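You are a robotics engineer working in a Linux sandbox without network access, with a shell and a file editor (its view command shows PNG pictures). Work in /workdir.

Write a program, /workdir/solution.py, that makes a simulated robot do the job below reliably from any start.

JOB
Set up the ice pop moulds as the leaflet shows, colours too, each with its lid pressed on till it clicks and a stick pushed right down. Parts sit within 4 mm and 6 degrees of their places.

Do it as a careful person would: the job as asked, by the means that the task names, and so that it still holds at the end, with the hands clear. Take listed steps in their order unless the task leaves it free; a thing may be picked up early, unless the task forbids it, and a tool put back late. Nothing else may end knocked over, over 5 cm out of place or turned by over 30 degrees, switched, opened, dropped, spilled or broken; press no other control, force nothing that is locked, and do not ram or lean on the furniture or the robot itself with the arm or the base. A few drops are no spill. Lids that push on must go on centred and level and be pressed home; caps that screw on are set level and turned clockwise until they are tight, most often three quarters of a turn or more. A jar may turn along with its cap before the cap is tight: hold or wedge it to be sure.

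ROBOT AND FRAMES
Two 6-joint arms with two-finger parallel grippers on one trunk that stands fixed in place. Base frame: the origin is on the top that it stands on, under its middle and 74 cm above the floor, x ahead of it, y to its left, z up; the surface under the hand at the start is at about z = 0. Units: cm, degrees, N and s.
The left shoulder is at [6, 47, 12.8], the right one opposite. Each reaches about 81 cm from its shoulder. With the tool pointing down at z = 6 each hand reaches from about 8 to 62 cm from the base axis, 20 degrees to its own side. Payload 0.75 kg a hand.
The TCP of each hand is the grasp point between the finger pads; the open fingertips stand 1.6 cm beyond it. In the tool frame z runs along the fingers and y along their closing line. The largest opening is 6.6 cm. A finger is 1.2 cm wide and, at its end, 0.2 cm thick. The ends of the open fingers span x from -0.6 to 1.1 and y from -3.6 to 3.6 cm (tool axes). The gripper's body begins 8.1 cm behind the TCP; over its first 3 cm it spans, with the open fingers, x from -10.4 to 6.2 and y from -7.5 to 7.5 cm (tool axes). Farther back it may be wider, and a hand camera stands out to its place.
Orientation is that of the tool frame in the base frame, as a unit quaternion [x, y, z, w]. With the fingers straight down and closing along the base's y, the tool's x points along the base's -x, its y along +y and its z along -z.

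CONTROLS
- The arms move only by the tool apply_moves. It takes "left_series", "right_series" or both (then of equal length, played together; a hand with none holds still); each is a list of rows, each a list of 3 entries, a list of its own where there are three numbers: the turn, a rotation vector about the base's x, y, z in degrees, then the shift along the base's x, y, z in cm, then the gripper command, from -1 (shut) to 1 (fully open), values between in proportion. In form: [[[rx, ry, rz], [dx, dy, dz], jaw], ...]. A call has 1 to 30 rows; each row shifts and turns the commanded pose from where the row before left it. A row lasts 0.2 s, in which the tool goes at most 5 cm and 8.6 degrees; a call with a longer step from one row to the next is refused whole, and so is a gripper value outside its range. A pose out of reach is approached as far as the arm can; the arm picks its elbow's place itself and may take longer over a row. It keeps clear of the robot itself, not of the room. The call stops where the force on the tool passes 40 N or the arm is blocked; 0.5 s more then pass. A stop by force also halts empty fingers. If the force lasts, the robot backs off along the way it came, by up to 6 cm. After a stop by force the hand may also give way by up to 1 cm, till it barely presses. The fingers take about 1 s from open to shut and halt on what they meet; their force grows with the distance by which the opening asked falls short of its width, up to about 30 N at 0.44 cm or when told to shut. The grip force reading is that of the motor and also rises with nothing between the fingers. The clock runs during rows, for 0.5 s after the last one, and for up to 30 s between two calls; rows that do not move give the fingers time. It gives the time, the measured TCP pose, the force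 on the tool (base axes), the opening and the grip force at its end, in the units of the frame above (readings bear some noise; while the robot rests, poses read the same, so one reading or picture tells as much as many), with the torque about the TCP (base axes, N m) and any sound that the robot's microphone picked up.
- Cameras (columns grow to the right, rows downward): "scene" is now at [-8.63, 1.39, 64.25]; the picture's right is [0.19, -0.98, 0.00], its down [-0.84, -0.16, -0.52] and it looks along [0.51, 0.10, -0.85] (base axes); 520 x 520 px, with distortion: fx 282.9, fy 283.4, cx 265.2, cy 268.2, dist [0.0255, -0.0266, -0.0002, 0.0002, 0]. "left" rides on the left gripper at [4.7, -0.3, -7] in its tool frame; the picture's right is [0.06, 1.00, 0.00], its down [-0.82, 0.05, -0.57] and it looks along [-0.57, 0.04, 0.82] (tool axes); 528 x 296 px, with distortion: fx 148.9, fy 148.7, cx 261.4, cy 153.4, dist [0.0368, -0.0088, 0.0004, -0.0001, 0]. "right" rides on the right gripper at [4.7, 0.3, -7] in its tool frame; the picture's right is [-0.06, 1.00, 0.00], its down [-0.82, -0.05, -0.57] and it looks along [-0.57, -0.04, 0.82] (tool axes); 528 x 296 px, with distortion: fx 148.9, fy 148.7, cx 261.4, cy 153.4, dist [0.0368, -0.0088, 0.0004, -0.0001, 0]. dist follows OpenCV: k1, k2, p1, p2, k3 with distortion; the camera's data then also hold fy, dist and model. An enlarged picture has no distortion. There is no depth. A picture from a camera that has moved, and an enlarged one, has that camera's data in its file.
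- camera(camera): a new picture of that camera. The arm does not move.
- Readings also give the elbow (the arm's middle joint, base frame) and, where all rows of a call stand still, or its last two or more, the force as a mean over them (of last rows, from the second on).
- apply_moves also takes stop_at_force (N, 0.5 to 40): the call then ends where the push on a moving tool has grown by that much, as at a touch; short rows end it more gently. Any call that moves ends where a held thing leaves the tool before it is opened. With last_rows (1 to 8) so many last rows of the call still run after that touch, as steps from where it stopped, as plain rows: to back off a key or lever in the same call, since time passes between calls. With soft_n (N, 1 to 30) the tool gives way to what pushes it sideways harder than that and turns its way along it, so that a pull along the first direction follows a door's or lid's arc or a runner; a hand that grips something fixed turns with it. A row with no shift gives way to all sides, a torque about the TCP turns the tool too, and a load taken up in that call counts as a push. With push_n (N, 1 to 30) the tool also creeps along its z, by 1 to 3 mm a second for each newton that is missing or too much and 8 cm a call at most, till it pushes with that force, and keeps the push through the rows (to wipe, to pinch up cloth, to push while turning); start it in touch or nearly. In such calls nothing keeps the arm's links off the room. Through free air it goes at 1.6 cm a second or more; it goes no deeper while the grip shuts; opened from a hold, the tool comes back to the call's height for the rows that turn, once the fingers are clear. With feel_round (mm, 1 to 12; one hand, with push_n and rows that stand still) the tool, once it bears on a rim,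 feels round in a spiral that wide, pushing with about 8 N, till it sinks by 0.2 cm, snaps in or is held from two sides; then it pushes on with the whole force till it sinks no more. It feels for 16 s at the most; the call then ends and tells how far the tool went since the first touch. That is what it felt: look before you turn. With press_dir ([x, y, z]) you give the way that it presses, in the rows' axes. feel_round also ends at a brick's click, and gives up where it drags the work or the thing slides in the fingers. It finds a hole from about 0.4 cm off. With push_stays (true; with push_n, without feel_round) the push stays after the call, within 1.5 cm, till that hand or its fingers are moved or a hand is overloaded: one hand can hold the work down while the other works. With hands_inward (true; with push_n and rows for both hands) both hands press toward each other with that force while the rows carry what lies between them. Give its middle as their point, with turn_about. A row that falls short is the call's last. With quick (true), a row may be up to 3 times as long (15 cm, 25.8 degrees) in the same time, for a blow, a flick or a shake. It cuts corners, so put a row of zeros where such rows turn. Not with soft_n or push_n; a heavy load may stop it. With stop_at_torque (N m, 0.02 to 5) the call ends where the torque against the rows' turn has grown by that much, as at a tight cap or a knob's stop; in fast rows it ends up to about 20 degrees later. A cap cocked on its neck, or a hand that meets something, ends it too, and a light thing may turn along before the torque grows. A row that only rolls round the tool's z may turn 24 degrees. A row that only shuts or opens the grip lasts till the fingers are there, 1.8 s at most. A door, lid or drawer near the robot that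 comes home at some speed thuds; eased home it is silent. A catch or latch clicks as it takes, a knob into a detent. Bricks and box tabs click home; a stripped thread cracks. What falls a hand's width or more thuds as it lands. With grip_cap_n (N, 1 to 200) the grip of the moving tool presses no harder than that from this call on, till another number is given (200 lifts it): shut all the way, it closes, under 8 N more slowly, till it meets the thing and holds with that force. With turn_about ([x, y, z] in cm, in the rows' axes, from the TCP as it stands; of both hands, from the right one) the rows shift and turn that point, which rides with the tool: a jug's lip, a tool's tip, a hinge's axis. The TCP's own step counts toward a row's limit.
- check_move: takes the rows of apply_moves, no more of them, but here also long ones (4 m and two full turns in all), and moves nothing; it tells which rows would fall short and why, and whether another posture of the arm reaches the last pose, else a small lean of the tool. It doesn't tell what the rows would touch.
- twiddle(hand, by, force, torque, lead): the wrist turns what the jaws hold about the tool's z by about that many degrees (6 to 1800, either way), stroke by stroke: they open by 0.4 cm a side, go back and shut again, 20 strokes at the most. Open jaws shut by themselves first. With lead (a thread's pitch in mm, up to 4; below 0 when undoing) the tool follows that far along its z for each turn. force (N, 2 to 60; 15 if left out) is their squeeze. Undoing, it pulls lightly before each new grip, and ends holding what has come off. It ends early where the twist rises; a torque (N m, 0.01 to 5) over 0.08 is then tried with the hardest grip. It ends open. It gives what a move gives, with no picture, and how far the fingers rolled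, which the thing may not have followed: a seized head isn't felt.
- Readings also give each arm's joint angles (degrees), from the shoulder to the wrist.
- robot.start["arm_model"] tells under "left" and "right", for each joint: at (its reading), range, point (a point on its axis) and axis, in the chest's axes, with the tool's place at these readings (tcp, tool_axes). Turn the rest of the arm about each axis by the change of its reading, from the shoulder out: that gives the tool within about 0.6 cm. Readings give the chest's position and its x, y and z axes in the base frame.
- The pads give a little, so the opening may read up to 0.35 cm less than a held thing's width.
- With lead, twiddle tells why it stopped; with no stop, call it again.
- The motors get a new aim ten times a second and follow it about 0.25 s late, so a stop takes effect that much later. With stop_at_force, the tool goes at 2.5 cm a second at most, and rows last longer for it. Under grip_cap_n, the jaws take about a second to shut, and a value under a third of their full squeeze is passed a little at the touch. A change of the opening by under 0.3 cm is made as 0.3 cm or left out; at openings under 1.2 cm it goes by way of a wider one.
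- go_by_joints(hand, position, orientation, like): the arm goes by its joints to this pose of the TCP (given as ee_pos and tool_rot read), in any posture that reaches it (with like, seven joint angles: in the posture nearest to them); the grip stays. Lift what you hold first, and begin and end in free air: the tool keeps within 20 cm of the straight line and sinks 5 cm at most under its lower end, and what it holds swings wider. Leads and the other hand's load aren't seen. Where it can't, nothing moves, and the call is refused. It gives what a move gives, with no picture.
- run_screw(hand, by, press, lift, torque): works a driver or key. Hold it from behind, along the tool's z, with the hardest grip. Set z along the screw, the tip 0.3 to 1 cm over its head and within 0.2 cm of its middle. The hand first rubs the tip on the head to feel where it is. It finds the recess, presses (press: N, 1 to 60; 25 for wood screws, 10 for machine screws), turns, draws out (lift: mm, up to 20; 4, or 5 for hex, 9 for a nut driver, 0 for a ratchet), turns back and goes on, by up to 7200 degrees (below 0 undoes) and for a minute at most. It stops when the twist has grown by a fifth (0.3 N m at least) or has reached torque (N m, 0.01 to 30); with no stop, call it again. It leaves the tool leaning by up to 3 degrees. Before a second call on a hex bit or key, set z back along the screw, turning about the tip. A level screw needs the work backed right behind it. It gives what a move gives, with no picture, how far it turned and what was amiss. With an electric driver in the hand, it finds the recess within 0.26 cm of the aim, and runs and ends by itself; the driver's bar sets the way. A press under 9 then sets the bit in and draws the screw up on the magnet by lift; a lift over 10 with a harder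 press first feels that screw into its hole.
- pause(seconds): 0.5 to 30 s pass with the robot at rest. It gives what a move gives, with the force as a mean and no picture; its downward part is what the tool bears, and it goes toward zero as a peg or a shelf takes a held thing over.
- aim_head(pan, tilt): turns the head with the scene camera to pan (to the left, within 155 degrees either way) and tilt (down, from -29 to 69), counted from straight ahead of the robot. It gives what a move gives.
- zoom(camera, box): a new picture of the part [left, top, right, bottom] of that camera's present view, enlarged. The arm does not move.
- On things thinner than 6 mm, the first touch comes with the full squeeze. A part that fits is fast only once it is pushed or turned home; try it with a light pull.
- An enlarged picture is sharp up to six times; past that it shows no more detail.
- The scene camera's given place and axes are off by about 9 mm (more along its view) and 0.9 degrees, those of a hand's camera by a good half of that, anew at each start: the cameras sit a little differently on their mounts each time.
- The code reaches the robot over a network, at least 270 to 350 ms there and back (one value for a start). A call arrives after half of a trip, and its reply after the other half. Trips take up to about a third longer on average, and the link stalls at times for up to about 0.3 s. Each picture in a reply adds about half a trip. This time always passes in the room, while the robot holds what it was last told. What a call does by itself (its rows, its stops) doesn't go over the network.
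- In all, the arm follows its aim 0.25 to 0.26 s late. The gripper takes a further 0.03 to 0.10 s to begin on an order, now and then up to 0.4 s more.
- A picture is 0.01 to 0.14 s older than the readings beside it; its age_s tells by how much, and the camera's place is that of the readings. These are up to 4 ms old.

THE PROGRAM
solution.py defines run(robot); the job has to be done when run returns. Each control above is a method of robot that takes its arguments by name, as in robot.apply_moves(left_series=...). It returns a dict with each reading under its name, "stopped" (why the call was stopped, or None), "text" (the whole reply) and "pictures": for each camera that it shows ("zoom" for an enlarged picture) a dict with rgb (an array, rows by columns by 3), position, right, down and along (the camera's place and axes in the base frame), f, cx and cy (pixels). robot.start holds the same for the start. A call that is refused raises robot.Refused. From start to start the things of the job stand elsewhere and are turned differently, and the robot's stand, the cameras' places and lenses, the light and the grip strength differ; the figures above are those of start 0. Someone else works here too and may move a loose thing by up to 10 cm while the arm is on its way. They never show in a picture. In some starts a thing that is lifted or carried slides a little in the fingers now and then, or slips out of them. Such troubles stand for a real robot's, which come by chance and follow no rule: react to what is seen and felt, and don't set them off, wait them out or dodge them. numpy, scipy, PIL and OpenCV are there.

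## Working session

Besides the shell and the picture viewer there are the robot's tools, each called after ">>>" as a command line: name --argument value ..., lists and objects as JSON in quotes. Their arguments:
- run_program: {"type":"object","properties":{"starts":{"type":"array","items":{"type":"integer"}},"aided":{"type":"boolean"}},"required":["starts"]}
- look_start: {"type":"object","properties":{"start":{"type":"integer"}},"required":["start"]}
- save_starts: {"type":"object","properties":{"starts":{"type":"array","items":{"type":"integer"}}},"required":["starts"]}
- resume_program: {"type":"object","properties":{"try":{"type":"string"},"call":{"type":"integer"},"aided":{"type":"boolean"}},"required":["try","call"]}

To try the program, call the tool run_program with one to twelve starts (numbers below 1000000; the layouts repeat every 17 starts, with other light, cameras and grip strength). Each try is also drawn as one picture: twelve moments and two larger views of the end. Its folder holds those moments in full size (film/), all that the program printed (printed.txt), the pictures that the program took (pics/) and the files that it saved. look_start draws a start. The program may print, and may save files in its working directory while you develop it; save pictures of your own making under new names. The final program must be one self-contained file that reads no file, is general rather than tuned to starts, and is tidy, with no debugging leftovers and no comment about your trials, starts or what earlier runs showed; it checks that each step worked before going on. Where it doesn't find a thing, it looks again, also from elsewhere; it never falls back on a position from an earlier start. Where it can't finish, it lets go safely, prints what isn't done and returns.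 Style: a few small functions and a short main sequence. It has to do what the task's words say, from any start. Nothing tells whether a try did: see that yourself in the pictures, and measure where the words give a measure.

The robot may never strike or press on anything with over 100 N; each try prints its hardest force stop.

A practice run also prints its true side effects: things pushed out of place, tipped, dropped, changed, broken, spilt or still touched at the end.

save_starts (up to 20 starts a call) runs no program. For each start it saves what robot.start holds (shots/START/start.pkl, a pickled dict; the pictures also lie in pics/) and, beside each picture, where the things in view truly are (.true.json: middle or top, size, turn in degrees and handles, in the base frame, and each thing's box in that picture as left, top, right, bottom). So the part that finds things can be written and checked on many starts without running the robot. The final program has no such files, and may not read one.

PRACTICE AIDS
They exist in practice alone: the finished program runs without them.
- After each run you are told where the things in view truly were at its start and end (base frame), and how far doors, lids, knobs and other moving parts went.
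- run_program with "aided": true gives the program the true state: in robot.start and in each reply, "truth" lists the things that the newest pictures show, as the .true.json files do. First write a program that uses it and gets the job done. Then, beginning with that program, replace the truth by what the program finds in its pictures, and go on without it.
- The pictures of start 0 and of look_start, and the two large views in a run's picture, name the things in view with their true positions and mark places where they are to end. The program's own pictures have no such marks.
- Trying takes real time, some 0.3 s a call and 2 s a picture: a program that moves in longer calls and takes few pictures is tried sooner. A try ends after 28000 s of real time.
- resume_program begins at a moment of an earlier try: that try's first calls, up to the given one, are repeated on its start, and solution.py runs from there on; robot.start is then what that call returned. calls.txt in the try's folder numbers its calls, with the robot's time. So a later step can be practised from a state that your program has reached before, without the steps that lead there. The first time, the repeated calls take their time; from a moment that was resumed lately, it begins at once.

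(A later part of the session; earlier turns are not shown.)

```bash
cd /workdir; ls; wc -l src/*.py dev/*.py; cat src/a_geom.py src/b_shapes.py
```

```text
__pycache__
dev
pics
runs
shots
solution.py
src
start0
    74 src/a_geom.py
   110 src/b_shapes.py
   205 src/c_vision.py
   140 src/d_cell.py
   147 src/e_arm.py
   137 src/f_travel.py
   287 src/g_hands.py
    48 dev/b0.py
    51 dev/base0.py
    47 dev/cal1.py
    30 dev/cal2.py
    49 dev/cal3.py
    33 dev/cal4.py
    72 dev/dbg.py
    21 dev/df.py
    40 dev/dimfit.py
    29 dev/e2.py
    27 dev/e3.py
    52 dev/e4.py
    14 dev/e5.py
    75 dev/e6.py
    22 dev/e7.py
    32 dev/fake.py
     9 dev/fm.py
    13 dev/mapcheck.py
    12 dev/mont.py
    15 dev/reach.py
    21 dev/rp.py
    12 dev/s1.py
    16 dev/s10.py
    14 dev/s11.py
    16 dev/s12.py
    11 dev/s2.py
    16 dev/s3.py
    13 dev/s4.py
    13 dev/s5.py
    29 dev/s6.py
    40 dev/s7.py
    12 dev/s8.py
    20 dev/s9.py
    15 dev/show.py
  1172 dev/sol.py
    13 dev/tr.py
    60 dev/vis.py
  3284 total
"""Sets up the ice pop moulds: holder on the stand, moulds as the leaflet shows, lids, sticks.

Lengths are in cm and angles in degrees.  Poses are 4x4 matrices in the table's frame.
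Things are found by fitting the outlines of their shapes to the pictures.
"""
import collections
import itertools

import cv2
import numpy as np
from numpy.linalg import inv, norm
from scipy.ndimage import gaussian_filter1d
from scipy.optimize import least_squares
from scipy.spatial.transform import Rotation

cv2.setNumThreads(1)


# ---------------------------------------------------------------- geometry

def pose(rotation=np.eye(3), position=(0, 0, 0)):
    T = np.eye(4)
    T[:3, :3], T[:3, 3] = rotation, position
    return T


def shift(x=0, y=0, z=0):
    return pose(position=(x, y, z))


def turn(axis, angle):
    i, j = {"x": (1, 2), "y": (2, 0), "z": (0, 1)}[axis]
    T = np.eye(4)
    T[i, i] = T[j, j] = np.cos(np.radians(angle))
    T[j, i] = np.sin(np.radians(angle))
    T[i, j] = -T[j, i]
    return T


def twist(x):
    """The pose of a shift x[:3] and a rotation vector x[3:]."""
    return pose(Rotation.from_rotvec(x[3:], degrees=True).as_matrix(), x[:3])


def untwist(T):
    return np.r_[T[:3, 3], Rotation.from_matrix(T[:3, :3]).as_rotvec(degrees=True)]


def gap(A, B):
    """Distance and angle between two poses."""
    x = untwist(inv(A) @ B)
    return norm(x[:3]), norm(x[3:])


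def put(T, points):
    return np.asarray(points, float) @ T[:3, :3].T + T[:3, 3]


def unit(v):
    return v / np.maximum(norm(v, axis=-1, keepdims=True), 1e-9)


def ramp(x, zero, one):
    return np.clip((x - zero) / (one - zero), 0, 1)


def heading(T):
    return np.degrees(np.arctan2(T[1, 0], T[0, 0]))


def upright(T, z=0):
    return shift(T[0, 3], T[1, 3], z) @ turn("z", heading(T))


# ---------------------------------------------------------------- shapes

def ring(length, width, radius, z, centre=(0, 0)):
    """The corners of a level rectangle with rounded corners."""
    steps = np.linspace(0, 90, 4) if radius else np.zeros(1)
    t = np.radians(np.add.outer([0, 90, 180, 270], steps).ravel())
    sx, sy = np.repeat([[1, -1, -1, 1], [1, 1, -1, -1]], len(steps), axis=1)
    return np.c_[centre[0] + sx * (length / 2 - radius) + radius * np.cos(t),
                 centre[1] + sy * (width / 2 - radius) + radius * np.sin(t), np.full(len(t), z)]


def prism(length, width, radius, low, high, centre=(0, 0)):
    return np.array([ring(length, width, radius, z, centre) for z in (low, high)])


def edges_of(solid):
    """The lower, upper and side edges of a solid, each as start, end and the normals of its faces."""
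    low, high = solid
    up = np.tile(unit(np.cross(low[1] - low[0], low[2] - low[1])), (len(low), 1))
    side = unit(np.cross(np.roll(low, -1, 0) - low, high - low))
    return [np.stack([low, np.roll(low, -1, 0), side, -up], 1),
            np.stack([high, np.roll(high, -1, 0), side, up], 1),
            np.stack([low, high, side, np.roll(side, 1, 0)], 1)]


class Shape:
    """Convex solids with the origin under their middle, x along their length and z up."""

    def __init__(self, solids, edges=None, frame=np.eye(4)):
        self.frame, self.boxes = frame, np.array([[s.min((0, 1)), s.max((0, 1))] for s in solids])
        self.solids = [put(frame, s.reshape(-1, 3)) for s in solids]
        self.edges = np.concatenate(edges or [e for s in solids for e in edges_of(put(frame, s))])
        self.corners = np.concatenate(self.solids)
        self.middle = (self.corners.min(0) + self.corners.max(0)) / 2


def holder_shape():
    plate = prism(24, 13, 0, 0, 0.4)
    holes = [prism(4.54, 2.64, 0.3, 0, 0.4, c) for c in SLOTS] + [prism(0.82, 0.82, 0.27, 0, 0.4, c) for c in POSTS]
    rims = [edges_of(h)[1] * np.array([1, 1, -1, 1])[:, None] for h in holes]
    return Shape([plate, prism(5.6, 0.8, 0, 0.4, 2.4)], [edges_of(plate)[1]] + rims)


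def stand_shape():
    plate = prism(24, 13, 0, 0, 0.42)
    posts = [prism(1.2, 1.2, 0.59, 0.42, SHOULDER, c) for c in POSTS]
    pins = [prism(0.6, 0.6, 0.29, SHOULDER, 6.1, c) for c in POSTS]
    return Shape([plate] + posts + pins, [edges_of(plate)[1]] + [edges_of(p)[2] for p in posts])


def lid_shape():
    flange = prism(4.86, 2.98, 0.67, PLUG, PLUG + 0.18)
    return Shape([flange, prism(1.95, 1.2, 0.15, PLUG + 0.18, 2.1)], edges_of(flange))


def fingers_shape():
    finger = np.array([ring(1.59, 0.8, 0, 0, (0.135, 3.7)), ring(1.2, 0.2, 0, TIP, (0, 3.4))])
    pair = [finger, (finger * [1, -1, 1])[:, ::-1]]
    return Shape(pair, [e for s in pair for e in edges_of(s)[1:]])


def stick_solid(low, x=0):
    t = np.radians(np.linspace(0, 90, 4))
    end = np.c_[0.15 + 0.35 * np.cos(t), STICK - 0.35 + 0.35 * np.sin(t)]
    foot = [[-0.5, low], [0.5, low]] if low else np.r_[end * [-1, -1], end[::-1] * [1, -1]] + [0, STICK]
    face = np.r_[end, end[::-1] * [-1, 1], foot]
    return np.array([np.c_[face[:, 0] + x, np.full(len(face), y), face[:, 1]] for y in (0.1, -0.1)])


SLOTS = [(x, y) for y in (3.4, -3.4) for x in (-6.8, 0, 6.8)]
POSTS = [(x, y) for y in (5, -5) for x in (-10.6, 10.6)]
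RACK_SLOTS = [3.4 * (i - 2.5) for i in range(6)]
FLOOR, SHOULDER, MOULD, STICK, PLUG, RACK_FLOOR, TIP = 0.8, 5.0, 7.2, 11.4, 0.7, 0.6, 1.6
SHEET = turn("x", 60) @ shift(y=15)
SHAPES = {
    "stand": stand_shape(),
    "holder": holder_shape(),
    "mould": Shape([np.array([ring(4.04, 2.13, 0.6, 0.3), ring(4.5, 2.6, 0.58, MOULD)])]),
    "lid": lid_shape(),
    "stick": Shape([stick_solid(0)]),
    "row": Shape([stick_solid(2.4, x) + [0, 0, RACK_FLOOR] for x in RACK_SLOTS]),
    "rack": Shape([prism(21, 5, 0, 0, 3)]),
    "leaflet": Shape([prism(42, 30, 0, -0.05, 0.05)], frame=SHEET),
    "fingers": fingers_shape(),
    "pole": Shape([prism(4.5, 4.5, 0, 0, 70), prism(9, 9, 0, -1, 3)], frame=turn("y", -10)),
    "foot": Shape([prism(19, 19, 0, 0, 2.5), prism(13, 13, 0, 0, 15)]),
}


class Part:
    def __init__(self, kind, colour, T):
        self.kind, self.colour, self.T, self.shape = kind, colour, T, SHAPES[kind]
        self.placed, self.view = False, None

    def at(self, T):
        return Part(self.kind, self.colour, T)

    @property
    def middle(self):
        return put(self.T, self.shape.middle)

    def __str__(self):
        return f"{self.colour} {self.kind}"


def corners(*parts, margin=0):
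    points = np.concatenate([put(p.T, p.shape.corners) for p in parts])
    return np.r_[points - margin, points + margin]
```

```bash
cd /workdir; cat src/c_vision.py src/d_cell.py
```

```text
# ---------------------------------------------------------------- pictures

HUES = {"blue": (215, 16, 32, 0.25, 0.5), "pink": (341, 12, 26, 0.3, 0.5), "green": (110, 28, 55, 0.25, 0.5),
        "yellow": (46, 9, 18, 0.6, 0.78), "wood": (39, 6, 13, 0.2, 0.35), "brown": (22, 12, 18, 0.25, 0.35),
        "purple": (295, 35, 55, 0.15, 0.3), "teal": (160, 32, 44, 0.12, 0.25), "olive": (90, 42, 52, 0.1, 0.25)}
MIRRORED = {"pink": "purple", "green": "teal", "yellow": "olive"}  # how the glossy moulds look over the blue holder


def likeness(rgb, colour):
    """How well each pixel has the colour, from 0 to 1."""
    h, s, v = cv2.split(cv2.cvtColor(rgb / 255, cv2.COLOR_RGB2HSV))
    if colour in ("white", "steel"):
        return ramp(s, 0.38, 0.22) * ramp(v, 0.14, 0.26)
    if colour == "black":
        return ramp(v, 0.3, 0.17) * ramp(s * v, 0.09, 0.05)
    hue, near, far, pale, full = HUES[colour]
    match = ramp(abs((h - hue + 180) % 360 - 180), far, near) * ramp(s, pale, full) * ramp(v, 0.04, 0.12)
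    return match * ramp(s, 0.85, 0.72) if colour == "wood" else match


def white_balance(picture):
    """The gains that give the table top its usual tint and brightness."""
    view = View(picture, np.ones(3, np.float32))
    u = view.pixels(np.mgrid[8:56, -40:41, 0:1].reshape(3, -1).T)
    column, row = u[view.shows(u)].astype(int).T
    samples = view.rgb[row, column][None]
    samples = samples[likeness(samples, "brown") > 0.5]
    usual = np.float32([120, 82, 58])
    return usual / np.median(samples, axis=0) if len(samples) > 100 else np.ones(3, np.float32)


class View:
    """A picture with its lens and the pose T of its camera."""

    def __init__(self, picture, gains, camera=None):
        self.rgb, self.camera = picture["rgb"] * gains, camera
        self.size = np.array(self.rgb.shape[1::-1])
        self.focal = np.array([picture["f"], picture.get("fy", picture["f"])])
        self.centre = np.array([picture["cx"], picture["cy"]])
        self.dist = picture.get("dist", np.zeros(5))
        u, _, v = np.linalg.svd(np.array([picture["right"], picture["down"], picture["along"]]).T)
        self.T = self.read = pose(u @ v, picture["position"])

    def pixels(self, points):
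        Q = put(inv(self.T), points)
        x = Q[..., :2] / np.maximum(Q[..., 2:], 0.1)
        r2 = np.minimum((x * x).sum(-1, keepdims=True), 5)
        k1, k2, p1, p2 = self.dist[:4]
        x = x * (1 + k1 * r2 + k2 * r2 * r2 + 2 * (x @ [p2, p1])[..., None]) + r2 * [p2, p1]
        return x * self.focal + self.centre

    def ground(self, pixel, z):
        """The point at height z that the pixel shows."""
        x = (np.asarray(pixel) - self.centre) / self.focal
        r2 = x @ x
        ray = self.T[:3, :3] @ np.r_[x / (1 + self.dist[0] * r2 + self.dist[1] * r2 * r2), 1]
        return self.T[:3, 3] + ray * (z - self.T[2, 3]) / min(ray[2], -0.02)

    def shows(self, pixels, border=4):
        return (pixels > border).all(-1) & (pixels < self.size - 1 - border).all(-1)

    def paint(self, part, image, value, scale=1, origin=0):
        for solid in part.shape.solids:
            points = ((self.pixels(put(part.T, solid)) + 0.5) * scale - 0.5 - origin) * 16
            cv2.fillConvexPoly(image, cv2.convexHull(np.clip(points, -1e5, 1e5).astype(np.int32)), value, shift=4)
        return image


def hidden(eye, points, others):
    """Which points lie behind or in one of the other parts."""
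    blocked = np.zeros(len(points), bool)
    for other in others:
        back = inv(other.T @ other.shape.frame)
        start, rays = put(back, eye), put(back, points) - put(back, eye)
        t = (other.shape.boxes + [[-0.1], [0.1]] - start)[:, :, None] / (rays + 1e-9)
        enter, leave = t.min(1).max(-1), t.max(1).min(-1)
        blocked |= ((enter < leave) & (leave > 0) & (enter < 1 - 0.45 / norm(rays, axis=1))).any(0)
    return blocked


def outline(view, part, others=(), count=320):
    """Visible points of the part's silhouette, with their pixels and outward directions in the picture."""
    A, B = put(part.T, part.shape.edges[:, 0]), put(part.T, part.shape.edges[:, 1])
    N1, N2 = part.shape.edges[:, 2] @ part.T[:3, :3].T, part.shape.edges[:, 3] @ part.T[:3, :3].T
    eye, along = view.T[:3, 3], view.T[:3, 2]
    keep = (((eye - A) * N1).sum(1) * ((eye - A) * N2).sum(1) < 0) & (np.maximum(A @ along, B @ along) > eye @ along + 1)
    A, B, N = A[keep], B[keep], (N1 + N2)[keep]
    lengths = np.minimum(norm(view.pixels(A) - view.pixels(B), axis=1), 800)
    ends = np.cumsum(lengths)
    t = np.arange(1, lengths.sum(), 2.5)
    i = np.searchsorted(ends, t)
    P = B[i] + (A[i] - B[i]) * ((ends[i] - t) / lengths[i])[:, None]
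    keep = np.flatnonzero(view.shows(view.pixels(P)) & ((P - eye) @ along > 1))
    keep = keep[::len(keep) // count + 1]
    keep = keep[~hidden(eye, P[keep], [o for o in others if o is not part])]
    P, run, N = P[keep], unit(B - A)[i[keep]], N[i[keep]]
    out = unit(np.cross(P - eye, run))
    out *= np.sign((out * N).sum(1))[:, None]
    u = view.pixels(P)
    d = unit(view.pixels(P + 0.01 * run) - u)[:, ::-1] * [1, -1]
    return P, u, d * np.sign((d * (view.pixels(P + 0.01 * out) - u)).sum(1))[:, None]


def find_edges(view, u, d, colour, reach):
    """Offsets along d at which the colour ends; where that was found; where the robot is not in the way."""
    t = np.arange(-reach - 4, reach + 5)
    line, across = u[:, None] + d[:, None] * t[:, None], d[:, None, ::-1] * [1.2, -1.2]
    profile = sum(cv2.remap(view.rgb, (line + k * across).astype(np.float32), None, cv2.INTER_LINEAR,
                            borderMode=cv2.BORDER_REPLICATE) for k in (-1, 0, 1)) / 3
    like, dark = likeness(profile, colour), likeness(profile, "black") * (colour != "black")
    if colour in MIRRORED:
        like = np.maximum(like, 0.7 * likeness(profile, MIRRORED[colour]))
    slope = norm(gaussian_filter1d(profile, 0.9, axis=1, order=1), axis=2)
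    inside = np.maximum(like[:, 1:-7], (like[:, :-8] + like[:, 2:-6]) / 2)
    contrast = np.clip(inside - (like[:, 6:-2] + like[:, 7:-1] + like[:, 8:]) / 3, 0, 1)
    before, peak, after = slope[:, 3:-5], slope[:, 4:-4], slope[:, 5:-3]
    score = contrast * np.sqrt(peak) * (peak >= before) * (peak > after) * (1 - 0.3 * (t[4:-4] / reach) ** 2)
    i, j = np.arange(len(u)), score.argmax(1)
    fine = (after - before)[i, j] / (2 * (2 * peak - before - after)[i, j] + 1e-6)
    found = (score[i, j] > 0) & (contrast[i, j] > 0.25) & (peak[i, j] > 2) & (dark[i, j + 8] < 0.6)
    free = np.maximum(dark[:, reach], dark[:, reach + 8]) < 0.6
    return t[4:-4][j] + np.clip(fine, -0.5, 0.5), found, free


Fit = collections.namedtuple("Fit", "motion share count spread")


def fit(views, parts, pivot, sigma, reaches, others=()):
    """The motion of the parts, about the pivot and of about the size sigma, that lays their outlines
    on the pictures; the share of the outline that then lies on an edge; the number of such points; the covariance."""
    x, sigma, share, count = np.zeros(6), np.array(sigma) + 1e-6, 0, 0
    for reach in reaches:
        frame = pivot @ twist(x)
        moved = [p.at(frame @ inv(pivot) @ p.T) for p in parts]
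        around = [o for o in others if o not in parts] + moved
        rows, offsets, visible = [np.zeros((0, 6))], [np.zeros(0)], 0
        for view, part in itertools.product(views, moved):
            P, u, d = outline(view, part, around)
            if len(P):
                offset, found, free = find_edges(view, u, d, part.colour, reach)
                visible += (free | found).sum()
                P, u, d, axes = P[found], u[found], d[found], frame[:3, :3].T[:, None]
                steps = np.r_[axes + 0 * P, np.radians(np.cross(axes, P - frame[:3, 3]))]
                rows.append(((view.pixels(P + 1e-3 * steps) - u) * d).sum(-1).T * 1e3)
                offsets.append(offset[found])
        J, offset, step = np.concatenate(rows), np.concatenate(offsets), np.zeros(6)
        for scale in reach * np.array([0.6, 0.35, 0.2, 0.15, 0.15]):
            weight = (1 + ((offset - J @ step) / scale) ** 2) ** -2 / max(2, reach) ** 2
            step = np.linalg.solve(J.T * weight @ J + np.diag(sigma ** -2), J.T * weight @ offset - x / sigma ** 2)
        x = untwist(twist(x) @ twist(step))
        count = (abs(offset - J @ step) < 0.4 * reach).sum()
        share = count / max(visible, 1)
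    return Fit(pivot @ twist(x) @ inv(pivot), share, count, inv(J.T * weight @ J + np.diag(sigma ** -2)))


def track(views, parts, sigma, others=(), pivot=None, least=0.55):
    """Moves the parts, which may be off by about sigma, to where the pictures show them; tells whether they do."""
    pivot = parts[0].T if pivot is None else pivot
    reaches = [int(r * min(views[0].focal[0], 700) / 300 + 2) for r in (16, 8, 4, 2)]
    best, rng = Fit(np.eye(4), 0, 0, None), np.random.default_rng(0)
    for attempt in range(9):
        nudge = pivot @ twist(rng.normal(size=6) * sigma * (attempt > 0)) @ inv(pivot)
        moved = [p.at(nudge @ p.T) for p in parts]
        found = fit(views, moved, nudge @ pivot, sigma, reaches, [o for o in others if o not in parts])
        if found.count >= 20 and found.share > best.share + 0.1:
            best = found._replace(motion=found.motion @ nudge)
        if best.share > 0.75:
            break
    for part in parts if best.share >= least else ():
        part.T = best.motion @ part.T
    return best.share >= least


def scan(view, candidates, radius, taken=()):
    """Slides each candidate's silhouette over the picture; gives them, shifted, the best match first."""
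    outer = np.ptp(view.pixels(put(candidates[0].T, candidates[0].shape.corners)), axis=0).max()
    scale = min(1, (160 if candidates[0].kind == "row" else 50) / outer)
    like = likeness(view.rgb, candidates[0].colour)
    gain = 2 * like - 1 + 0.6 * (1 - like) * likeness(view.rgb, "black")
    for part in taken:
        view.paint(part, gain, -0.3)
    pad, r = 400, int(radius * scale) + 1
    gain = np.pad(cv2.resize(gain, None, fx=scale, fy=scale, interpolation=cv2.INTER_AREA), pad, constant_values=-0.3)
    ranked = []
    for part in candidates:
        u = view.pixels(put(part.T, part.shape.corners)) * scale
        low, high = np.floor(u.min(0)).astype(int) - 3, np.ceil(u.max(0)).astype(int) + 3
        if min(low) - r < -pad or (high + r + pad > gain.shape[::-1]).any():
            continue
        mask = view.paint(part, np.zeros((high - low)[::-1], np.float32), 1, scale, low)
        mask -= 0.4 * (cv2.dilate(mask, np.ones((5, 5))) - mask)
        window = gain[pad + low[1] - r:pad + high[1] + r, pad + low[0] - r:pad + high[0] + r]
        _, best, _, where = cv2.minMaxLoc(cv2.matchTemplate(window, mask, cv2.TM_CCORR))
        middle = view.ground(view.pixels(part.middle) + (np.array(where) - r) / scale, part.middle[2])
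        ranked.append((best, part.at(shift(*middle - part.middle) @ part.T)))
    return [part for _, part in sorted(ranked, key=lambda item: -item[0])]


def blobs(mask, least):
    """The middles and extents of the mask's patches, the largest first."""
    _, _, stats, middles = cv2.connectedComponentsWithStats(mask.astype(np.uint8))
    order = 1 + np.argsort(-stats[1:, 4])
    return [(middles[i], stats[i, :4]) for i in order if stats[i, 4] >= least]


# ---------------------------------------------------------------- the table and what is on it

COLOURS = ("pink", "green", "yellow")
STOCK = [("holder", "blue", 1), ("leaflet", "white", 1), ("stand", "steel", 1), *[("mould", c, 2) for c in COLOURS],
         ("row", "wood", 1), ("lid", "white", 6)]
FLAT = [1, 1, 0.05, 0, 0, 6]


class Cell:
    """The robot's link, its latest readings, and the parts that are known."""

    def __init__(self, robot):
        self.robot, self.readings, self.parts, self.heard = robot, robot.start, [], ""
        self.gains = {name: white_balance(p) for name, p in robot.start["pictures"].items()}
        self.scene_error, self.overview = np.eye(4), None
        self.arms = [Arm(self, "left"), Arm(self, "right")]
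        self.fixtures = [Part("pole", "black", np.eye(4))]
        self.fixtures += [Part("foot", "black", shift(*arm.shoulder[:2])) for arm in self.arms]

    def all(self, kind, placed=None):
        return [p for p in self.parts if p.kind == kind and placed in (None, p.placed)]

    def one(self, kind):
        if not self.all(kind):
            raise Trouble(f"the {kind} is not to be seen")
        return self.all(kind)[0]

    def assembly(self):
        return [p for p in self.parts if p.placed]

    def picture(self, camera):
        return View(self.robot.camera(camera=camera)["pictures"][camera], self.gains[camera], camera)

    def scene(self):
        self.overview = self.picture("scene")
        self.overview.T = self.overview.T @ self.scene_error
        return self.overview

    def zoom(self, whole, points, margin=6):
        """An enlarged picture of the points, from where the whole one was taken."""
        u = whole.pixels(points)
        low, high = np.maximum(u.min(0) - margin, 0), np.minimum(u.max(0) + margin, whole.size)
        half = whole.size / 2 * np.clip(((high - low) / whole.size).max(), 1 / 6, 1)
        middle = np.clip((low + high) / 2, half, whole.size - half)
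        reply = self.robot.zoom(camera=whole.camera, box=[int(v) for v in np.r_[middle - half, middle + half]])
        view = View(reply["pictures"]["zoom"], self.gains[whole.camera], whole.camera)
        view.T = whole.T
        return view


def resting(kind, colour, middle):
    """The ways in which a part can rest on the table with its middle over the given point."""
    step = 15 if kind in ("mould", "lid") else 6
    turns = range(-150, -29, step) if kind == "leaflet" else range(0, 180, step)
    parts = [Part(kind, colour, turn("z", angle)) for angle in turns]
    return [p.at(shift(*(middle - p.middle)[:2]) @ p.T) for p in parts]


def identify(cell, whole, kind, colour, pixel, extent, sigma):
    """The part that a patch of its colour in the whole picture shows, or None."""
    guesses = resting(kind, colour, whole.ground(pixel, SHAPES[kind].middle[2]))
    view = cell.zoom(whole, corners(*guesses))
    radius = 0.4 * max(extent[2:]) * view.focal[0] / whole.focal[0]
    best, most = None, 50
    for guess in scan(view, guesses, radius, cell.parts)[:3]:
        found = fit([view], [guess], guess.T, sigma, (14, 9, 9) if kind == "row" else (14, 9, 5, 3, 3), cell.parts)
        if found.share > 0.5 and found.count > most:
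            best, most = guess.at(found.motion @ guess.T), found.count
            best.view = view
    return best


def search(cell, whole, kind, colour, number, sigma=FLAT):
    """Looks for parts of a kind among the unexplained patches of their colour, till there are enough."""
    mask = (likeness(cv2.GaussianBlur(whole.rgb, (3, 3), 0.6), colour) > 0.5).astype(np.uint8)
    if kind in ("row", "leaflet"):
        mask = cv2.morphologyEx(mask, cv2.MORPH_CLOSE, np.ones((13, 13) if kind == "row" else (5, 5)))
    if kind == "lid":
        mask &= whole.rgb.min(2) > 95
    for _ in range(number + 6):
        if sum(p.colour == colour for p in cell.all(kind)) >= number:
            return
        known = np.zeros_like(mask)
        for part in cell.parts:
            whole.paint(part, known, 1)
        mask &= 1 - cv2.dilate(known, np.ones((5, 5)))
        ranked = []
        for pixel, extent in blobs(cv2.morphologyEx(mask, cv2.MORPH_OPEN, np.ones((3, 3))), 25):
            point = whole.ground(pixel, SHAPES[kind].middle[2])
            sample = whole.paint(resting(kind, colour, point)[5], np.zeros_like(mask), 1)
            size = max(extent[2:]) / max(*cv2.boundingRect(sample)[2:], 1)
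            if -12 < point[0] < 90 and abs(point[1]) < 80 and norm(point[:2]) > 6 and 0.4 < size < 2.6:
                ranked.append((abs(np.log(size)), pixel, extent))
        if not ranked:
            return
        _, pixel, (left, top, width, height) = min(ranked, key=lambda item: item[0])
        part = identify(cell, whole, kind, colour, pixel, (left, top, width, height), sigma)
        if part:
            cell.parts.append(part)
        else:
            mask[top:top + height, left:left + width] = 0


def level(cell, whole):
    """Corrects the height and tilt of the scene camera so that the parts that it shows stand on the table."""
    parts = [p for p in cell.parts if p.kind in ("holder", "stand", "mould", "lid")]
    fits = [fit([p.view], [p], p.T, [4, 4, 4, 4, 4, 6], (7, 4, 3, 3), cell.parts) for p in parts]
    seen = [(f.motion @ p.T, inv(np.linalg.cholesky(f.spread[2:5, 2:5]))) for p, f in zip(parts, fits)]

    def corrected(x):
        return whole.T @ inv(cell.scene_error) @ twist(x) @ inv(whole.T)

    def misfits(x):
        M = corrected(x)
        return np.concatenate([x / 0.7] + [3 * weight @ untwist(inv(upright(M @ T)) @ M @ T)[2:5] for T, weight in seen])

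    x = least_squares(misfits, np.zeros(6), loss="soft_l1").x
    pixels = [whole.pixels(p.middle) for p in cell.parts]
    whole.T, cell.scene_error = corrected(x) @ whole.T, twist(x)
    for part, pixel in zip(cell.parts, pixels):
        part.T, part.view.T = upright(part.T), whole.T
        part.T[:3, 3] += whole.ground(pixel, part.middle[2]) - part.middle
        reaches = (9, 9) if part.kind == "row" else (9, 5, 3)
        part.T = upright(fit([part.view], [part], part.T, FLAT, reaches, cell.parts).motion @ part.T)


def survey(cell):
    """Finds the parts in the picture of the scene camera."""
    whole = cell.scene()
    for sigma in ([1, 1, 1.2, 0.7, 0.7, 6], FLAT):
        for entry in STOCK:
            search(cell, whole, *entry, sigma)
        level(cell, whole)
    row = cell.one("row")
    cell.parts.remove(row)
    cell.parts += [Part("rack", "brown", row.T)]
    cell.parts += [Part("stick", "wood", row.T @ shift(x, 0, RACK_FLOOR)) for x in RACK_SLOTS]
    return whole
```

```bash
cd /workdir; cat src/e_arm.py src/f_travel.py
```

```text
# ---------------------------------------------------------------- the arms

UPPER, BEND, FORE, HAND = 30.594, 11.31, 30.0, 19.97
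LIMITS = np.array([[-172, -100, 5, -172, 12, -172], [172, 68, 172, 172, 124, 172]])
FRICTION = np.array([0.22, 0.38, 0.25, 0.06, 0.06, 0.18])
ERRORS = np.array([2, 0.7, 0.7, 4, 4, 4] + [0.7] * 3 + [0.35] * 3 + [1.2, 1.2, 0.3, 0.15, 0.15, 1])
PARKED = np.array([160, -25, 110, 0, 95, 60])


class Trouble(Exception):
    """A step did not work."""


def sag(q):
    """How far the aim has to lie off the joint angles to bear the arm's weight."""
    upper, fore = np.sin(np.radians([q[1] + BEND, q[1] + q[2]]))
    return np.array([0, -1.1 * (upper + 0.6 * fore), -0.35 * fore, 0, 0, 0])


def between(a, b, step):
    return list(np.linspace(a, b, int(abs(b - a).max() / step) + 2)[1:])


class Arm:
    """Joint angles q are meant as read; errors holds what the joints, the camera and the foot are off by."""

    def __init__(self, cell, name):
        self.cell, self.name, self.side = cell, name, 1 if name == "right" else -1
        self.shoulder = np.add(cell.readings["arm_model"][name]["point"][1], cell.readings["chest position"])
        self.lens = View(cell.readings["pictures"][name], 1, name)
        self.mount = inv(self.read()) @ self.lens.T
        self.errors, self.play, self.opening = np.zeros(18), np.zeros(6), 6.6
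        self.aim = self.q + sag(self.q)
        self.fingers, self.seen_from = np.eye(4), self.q
        self.held = self.grip = None

    def reading(self, name):
        return np.array(self.cell.readings[f"{self.name}_{name}"])

    def read(self):
        return pose(Rotation.from_quat(self.reading("tool_rot")).as_matrix(), self.reading("ee_pos"))

    @property
    def q(self):
        return self.angles(self.read())

    def links(self, q):
        """The frames of the shoulder, elbow, wrist and tool of a faultless arm."""
        shoulder = shift(*self.shoulder) @ turn("z", self.side * q[0]) @ turn("y", q[1] + BEND)
        elbow = shoulder @ shift(z=UPPER) @ turn("y", q[2] - BEND)
        wrist = elbow @ shift(z=FORE) @ turn("z", self.side * q[3]) @ turn("y", q[4])
        return shoulder, elbow, wrist, wrist @ shift(z=HAND) @ turn("z", self.side * q[5])

    def angles(self, T):
        """The inverse of links; a pose beyond reach is drawn in toward the shoulder."""
        x, y, z = T[:3, 3] - HAND * T[:3, 2] - self.shoulder
        out = min(np.hypot(x, y), np.sqrt(max((UPPER + FORE - 0.01) ** 2 - z * z, 0)))
        d2, waist = out * out + z * z, np.degrees(np.arctan2(y, x))
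        elbow = np.arccos(np.clip((d2 - UPPER ** 2 - FORE ** 2) / (2 * UPPER * FORE), -1, 1))
        upper = np.arctan2(out, z) - np.arctan2(FORE * np.sin(elbow), UPPER + FORE * np.cos(elbow))
        upper, elbow = np.degrees([upper, elbow])
        M = inv(turn("z", waist) @ turn("y", upper + elbow)) @ T
        roll, pitch, spin = np.degrees([np.arctan2(M[1, 2], M[0, 2]), np.arccos(np.clip(M[2, 2], -1, 1)),
                                        np.arctan2(M[2, 1], -M[2, 0])])
        return np.array([self.side * waist, upper - BEND, elbow + BEND, self.side * roll, pitch, self.side * spin])

    def tool(self, q=None):
        """Where the fingers truly are."""
        return twist(self.errors[12:]) @ self.links((self.q if q is None else q) + self.errors[:6])[3] @ self.fingers

    def eye(self, q=None):
        return self.tool(q) @ inv(self.fingers) @ self.mount @ twist(self.errors[6:12])

    def solve(self, T):
        return self.angles(inv(twist(self.errors[12:])) @ T @ inv(self.fingers)) - self.errors[:6]

    def reaches(self, T):
        q = self.solve(T)
        return q[2] > BEND + 14 and (q > LIMITS[0]).all() and (q < LIMITS[1]).all()

    def rows(self, path):
        """Rows for a path of joint angles, each joint's aim leading by its friction."""
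        rows, last = [], self.aim - sag(self.aim) - self.play
        for q in path:
            self.play = np.clip(self.play + 10 * (q - last), -FRICTION, FRICTION)
            A, B = self.links(self.aim)[3], self.links(q + sag(q) + self.play)[3]
            spin, step = untwist(B @ inv(A))[3:], B[:3, 3] - A[:3, 3]
            n = int(max(norm(spin) / 8, norm(step) / 4.5)) + 1
            rows += [[list(spin / n), list(step / n), self.opening / 3.3 - 1]] * n
            last, self.aim = q, q + sag(q) + self.play
        return rows

    def play_rows(self, rows, **options):
        """Plays the rows; tells why the arm stopped, if it did."""
        for i in range(0, len(rows), 30):
            reply = self.cell.robot.apply_moves(**{self.name + "_series": rows[i:i + 30]}, **options)
            self.cell.readings = reply
            self.cell.heard += reply.get("heard") or ""
            if reply["stopped"]:
                break
        self.aim = self.q + sag(self.q) + self.play
        if self.held:
            self.held.T = self.tool() @ self.grip
        return reply["stopped"]

    def follow(self, path):
        stopped = self.play_rows(self.rows(path))
        if stopped:
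            raise Trouble(f"the {self.name} arm was stopped: {stopped}")

    def feel(self, T, force, step):
        """Goes straight to T; tells whether nothing was in the way."""
        return not self.play_rows(self.rows(self.line(T, step)), stop_at_force=force)

    def press(self, force):
        self.play_rows([self.still()] * 6, push_n=force, press_dir=[0, 0, -1])

    def still(self):
        return [[0, 0, 0], [0, 0, 0], self.opening / 3.3 - 1]

    def line(self, T, step=1.0):
        """The joint angles along the straight way to T."""
        start = self.tool()
        x = untwist(inv(start) @ T)
        n = int(max(norm(x[:3]), norm(x[3:]) / 4) / step) + 1
        return [self.solve(start @ twist(x * (i + 1) / n)) for i in range(n)]

    def settle(self, T, within=0.07):
        """Makes up for what the soft joints fall short of T by."""
        for _ in range(3):
            distance, angle = gap(self.tool(), T)
            if distance < within and angle < 6 * within:
                break
            self.follow(self.line(T))

    def jaws(self, opening, **options):
        self.opening = min(opening, 6.6)
        self.play_rows([self.still()] * 3, **options)
        return self.reading("grip_width")

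    def look(self, points=None):
        """A picture from the hand, enlarged to the points if there are any."""
        self.lens.T = self.eye()
        view = self.cell.picture(self.name) if points is None else self.cell.zoom(self.lens, points)
        self.seen_from = self.angles(view.read @ inv(self.mount))
        view.T = self.eye(self.seen_from)
        return view


# ---------------------------------------------------------------- room to move

def balls(arm, q, opening):
    """Centres and radii of balls that fill the hand and the forearm; the fingers come first."""
    y = opening / 2
    rods = [[(0.45 * i, j * (y + 0.25), 1.35, 0.25), (1.2 * i, j * (y + 1.9), -6, 1.9)] for i in (-1, 1) for j in (-1, 1)]
    rods += [[(0, -5.2, -10, 2.9), (0, 5.2, -10, 2.9)], [(0, 0, -11, 3), (-7.3, 0, -11, 3.7)],
             [(2, 0, -9.5, 1.5), (*arm.mount[:3, 3] + [0.3, 0, -0.4], 1.7)], [(0, 0, -12, 3.2), (0, 0, -HAND, 4.5)]]
    _, elbow, wrist, tool = arm.links(q + arm.errors[:6])
    rods.append([(0, 0, -HAND, 5), (*put(inv(tool), elbow[:3, 3]), 4)])
    spheres = np.concatenate([np.linspace(*rod, 7) for rod in rods])
    return put(arm.tool(q), spheres[:, :3]), spheres[:, 3]


def distances(points, obstacles, table=True):
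    """How far each point is from the nearest obstacle or the table."""
    nearest = points[:, 2] if table else np.inf
    for part in obstacles:
        local, boxes = put(inv(part.T @ part.shape.frame), points), part.shape.boxes[:, :, None]
        beyond = np.maximum(boxes[:, 0] - local, local - boxes[:, 1])
        nearest = np.minimum(nearest, (norm(np.maximum(beyond, 0), axis=2) + np.minimum(beyond.max(2), 0)).min(0))
    return nearest


def clearance(cell, arm, path, ignore=(), opening=None, finger_bonus=0.0):
    """The least room round the arm along the path."""
    centres, radii = np.concatenate([np.c_[balls(arm, q, opening or arm.opening)] for q in path]).T[:3].T, balls(arm, path[0], 1)[1]
    obstacles = [p for p in cell.parts + cell.fixtures if p not in ignore and p is not arm.held]
    room = distances(centres, obstacles).reshape(len(path), -1) - radii
    room[:, :28] += finger_bonus
    return room.min(1)


def load_clearance(cell, arm, path):
    """The least room round the held part along the path."""
    if not arm.held:
        return np.full(len(path), np.inf)
    low, high = arm.held.shape.corners.min(0), arm.held.shape.corners.max(0)
    grid = np.stack(np.meshgrid(*[np.linspace(a, b, int((b - a) / 3) + 2) for a, b in zip(low, high)]), -1)
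    points = np.concatenate([put(arm.tool(q) @ arm.grip, grid.reshape(-1, 3)) for q in path])
    obstacles = [p for p in cell.parts + cell.fixtures if p is not arm.held]
    return distances(points, obstacles).reshape(len(path), -1).min(1)


def raised(arm, q, height, out):
    """The posture in which the hand and its load are over the height, and no farther out than given."""
    T = arm.tool(q)
    low = min(T[2, 3] - 2, put(T @ arm.grip, arm.held.shape.corners)[:, 2].min() if arm.held else np.inf)
    radial = (T[:3, 3] - arm.shoulder)[:2]
    inward = -unit(radial) * max(norm(radial) - out, 0)
    return np.clip(arm.solve(shift(*inward, max(height - low, 0)) @ T), *LIMITS)


def travel(cell, arm, goal):
    """Takes the arm to the joint angles by the lowest and shortest way that is clear, with the other arm parked."""
    for other in cell.arms:
        if other is not arm and abs(goal - PARKED).max() > 1:
            park(cell, other)
    start, options = arm.q, []
    for height, out in itertools.product((0, 11, 16, 22, 30), (90, 44, 32)):
        stops = [start, raised(arm, start, height, 90), raised(arm, start, height, out),
                 raised(arm, goal, height, out), raised(arm, goal, height, 90), goal]
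        path = [q for a, b in zip(stops, stops[1:]) if abs(a - b).max() > 0.01 for q in between(a, b, 3)] or [goal]
        room = np.minimum(clearance(cell, arm, path), load_clearance(cell, arm, path))
        places = np.array([arm.tool(q)[:3, 3] for q in path])
        needed = np.minimum(room[0] + 0.3 * norm(places - places[0], axis=1), room[-1] + 0.3 * norm(places - places[-1], axis=1))
        options.append(((room - np.minimum(needed - 0.2, 3)).min(), room.min(), path))
        if options[-1][0] >= 0:
            break
    _, least, path = max(options, key=lambda option: option[0])
    if least < -0.3:
        raise Trouble("no clear way for the arm")
    arm.follow(path[:-1][::2] + [goal])


def park(cell, arm):
    if abs(arm.q - PARKED).max() > 6:
        travel(cell, arm, PARKED)


def pointing(position, yaw, lean=0):
    """A tool pose: fingers down, leaning toward the yaw, with the camera on the near and lower side."""
    return shift(*position) @ turn("z", yaw) @ turn("y", 180 - lean)


# ---------------------------------------------------------------- first look and calibration

def clear_view(cell):
    """Swings both arms out of the picture, drawn in and high over what is not known yet."""
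    for arm in cell.arms:
        folded = np.r_[arm.q[0], PARKED[1:]]
        arm.follow(between(arm.q, folded, 5) + between(folded, PARKED, 6))


def locate_eye(cell, arm, view, spread):
    """The hand camera's pose and its weight, from the parts that it sees; None where they do not fit."""
    marks = [p for p in cell.parts if p.kind in ("holder", "mould", "lid")]
    guesses = np.random.default_rng(0).normal(size=(25 if spread else 4, 6)) * [0, 0, 0, 4, 4, 3] * (spread or 0.5)
    expected = view.T
    for guess in [np.zeros(6), *guesses]:
        view.T = expected @ twist(guess)
        found = fit([view], marks, view.T, [1.5, 1.5, 1.5, 4, 4, 4], (20, 12, 7, 4, 3), cell.parts)
        if found.share > 0.7 and found.count > 120:
            view.T = inv(found.motion) @ view.T
            return view.T, inv(np.linalg.cholesky(found.spread + np.diag([0.05] * 3 + [0.1] * 3) ** 2))


def calibrate(cell, arm):
    """Finds the arm's errors by looking at the parts from several postures."""
    sightings, views = [], []

    def misfits(errors):
        arm.errors = errors
        return np.concatenate([errors / ERRORS] + [weight @ untwist(inv(T) @ arm.eye(q)) for q, T, weight in sightings])

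    for out, waist, yaw, lean in [(40, 55, 0, 0), (40, 55, 60, 0), (44, 50, 0, 30), (44, 50, -55, 20), (40, 45, -70, -15),
                                  (28, 35, 0, -15), (28, 50, 70, 15), (34, 65, 20, 25), (44, 65, -30, 0)]:
        place = put(shift(*arm.shoulder[:2]) @ turn("z", arm.side * waist), [out, 0, 19])
        goal = arm.solve(pointing(place, arm.side * (waist + yaw), lean))
        if clearance(cell, arm, [goal]).min() < 4:
            continue
        travel(cell, arm, goal)
        views.append(arm.look())
        seen = locate_eye(cell, arm, views[-1], not sightings)
        if seen:
            sightings.append((arm.seen_from, *seen))
            arm.errors = least_squares(misfits, arm.errors, loss="soft_l1").x
    print(arm.name, len(sightings), arm.errors, misfits(arm.errors)[18:].std())
    if len(sightings) < 5:
        raise Trouble(f"the {arm.name} hand's camera does not make out the parts")
    view, fingers = views[0], Part("fingers", "black", arm.tool())
    view.T, view.rgb = arm.eye(), 0.6 * np.median([v.rgb for v in views], axis=0)
    track([view], [fingers], [0.3, 0.3, 0.3, 0.2, 0.2, 0.2])
    arm.fingers = shift(*put(inv(arm.tool()), fingers.T[:3, 3]))
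    print("   fingers", arm.fingers[:3, 3])
```

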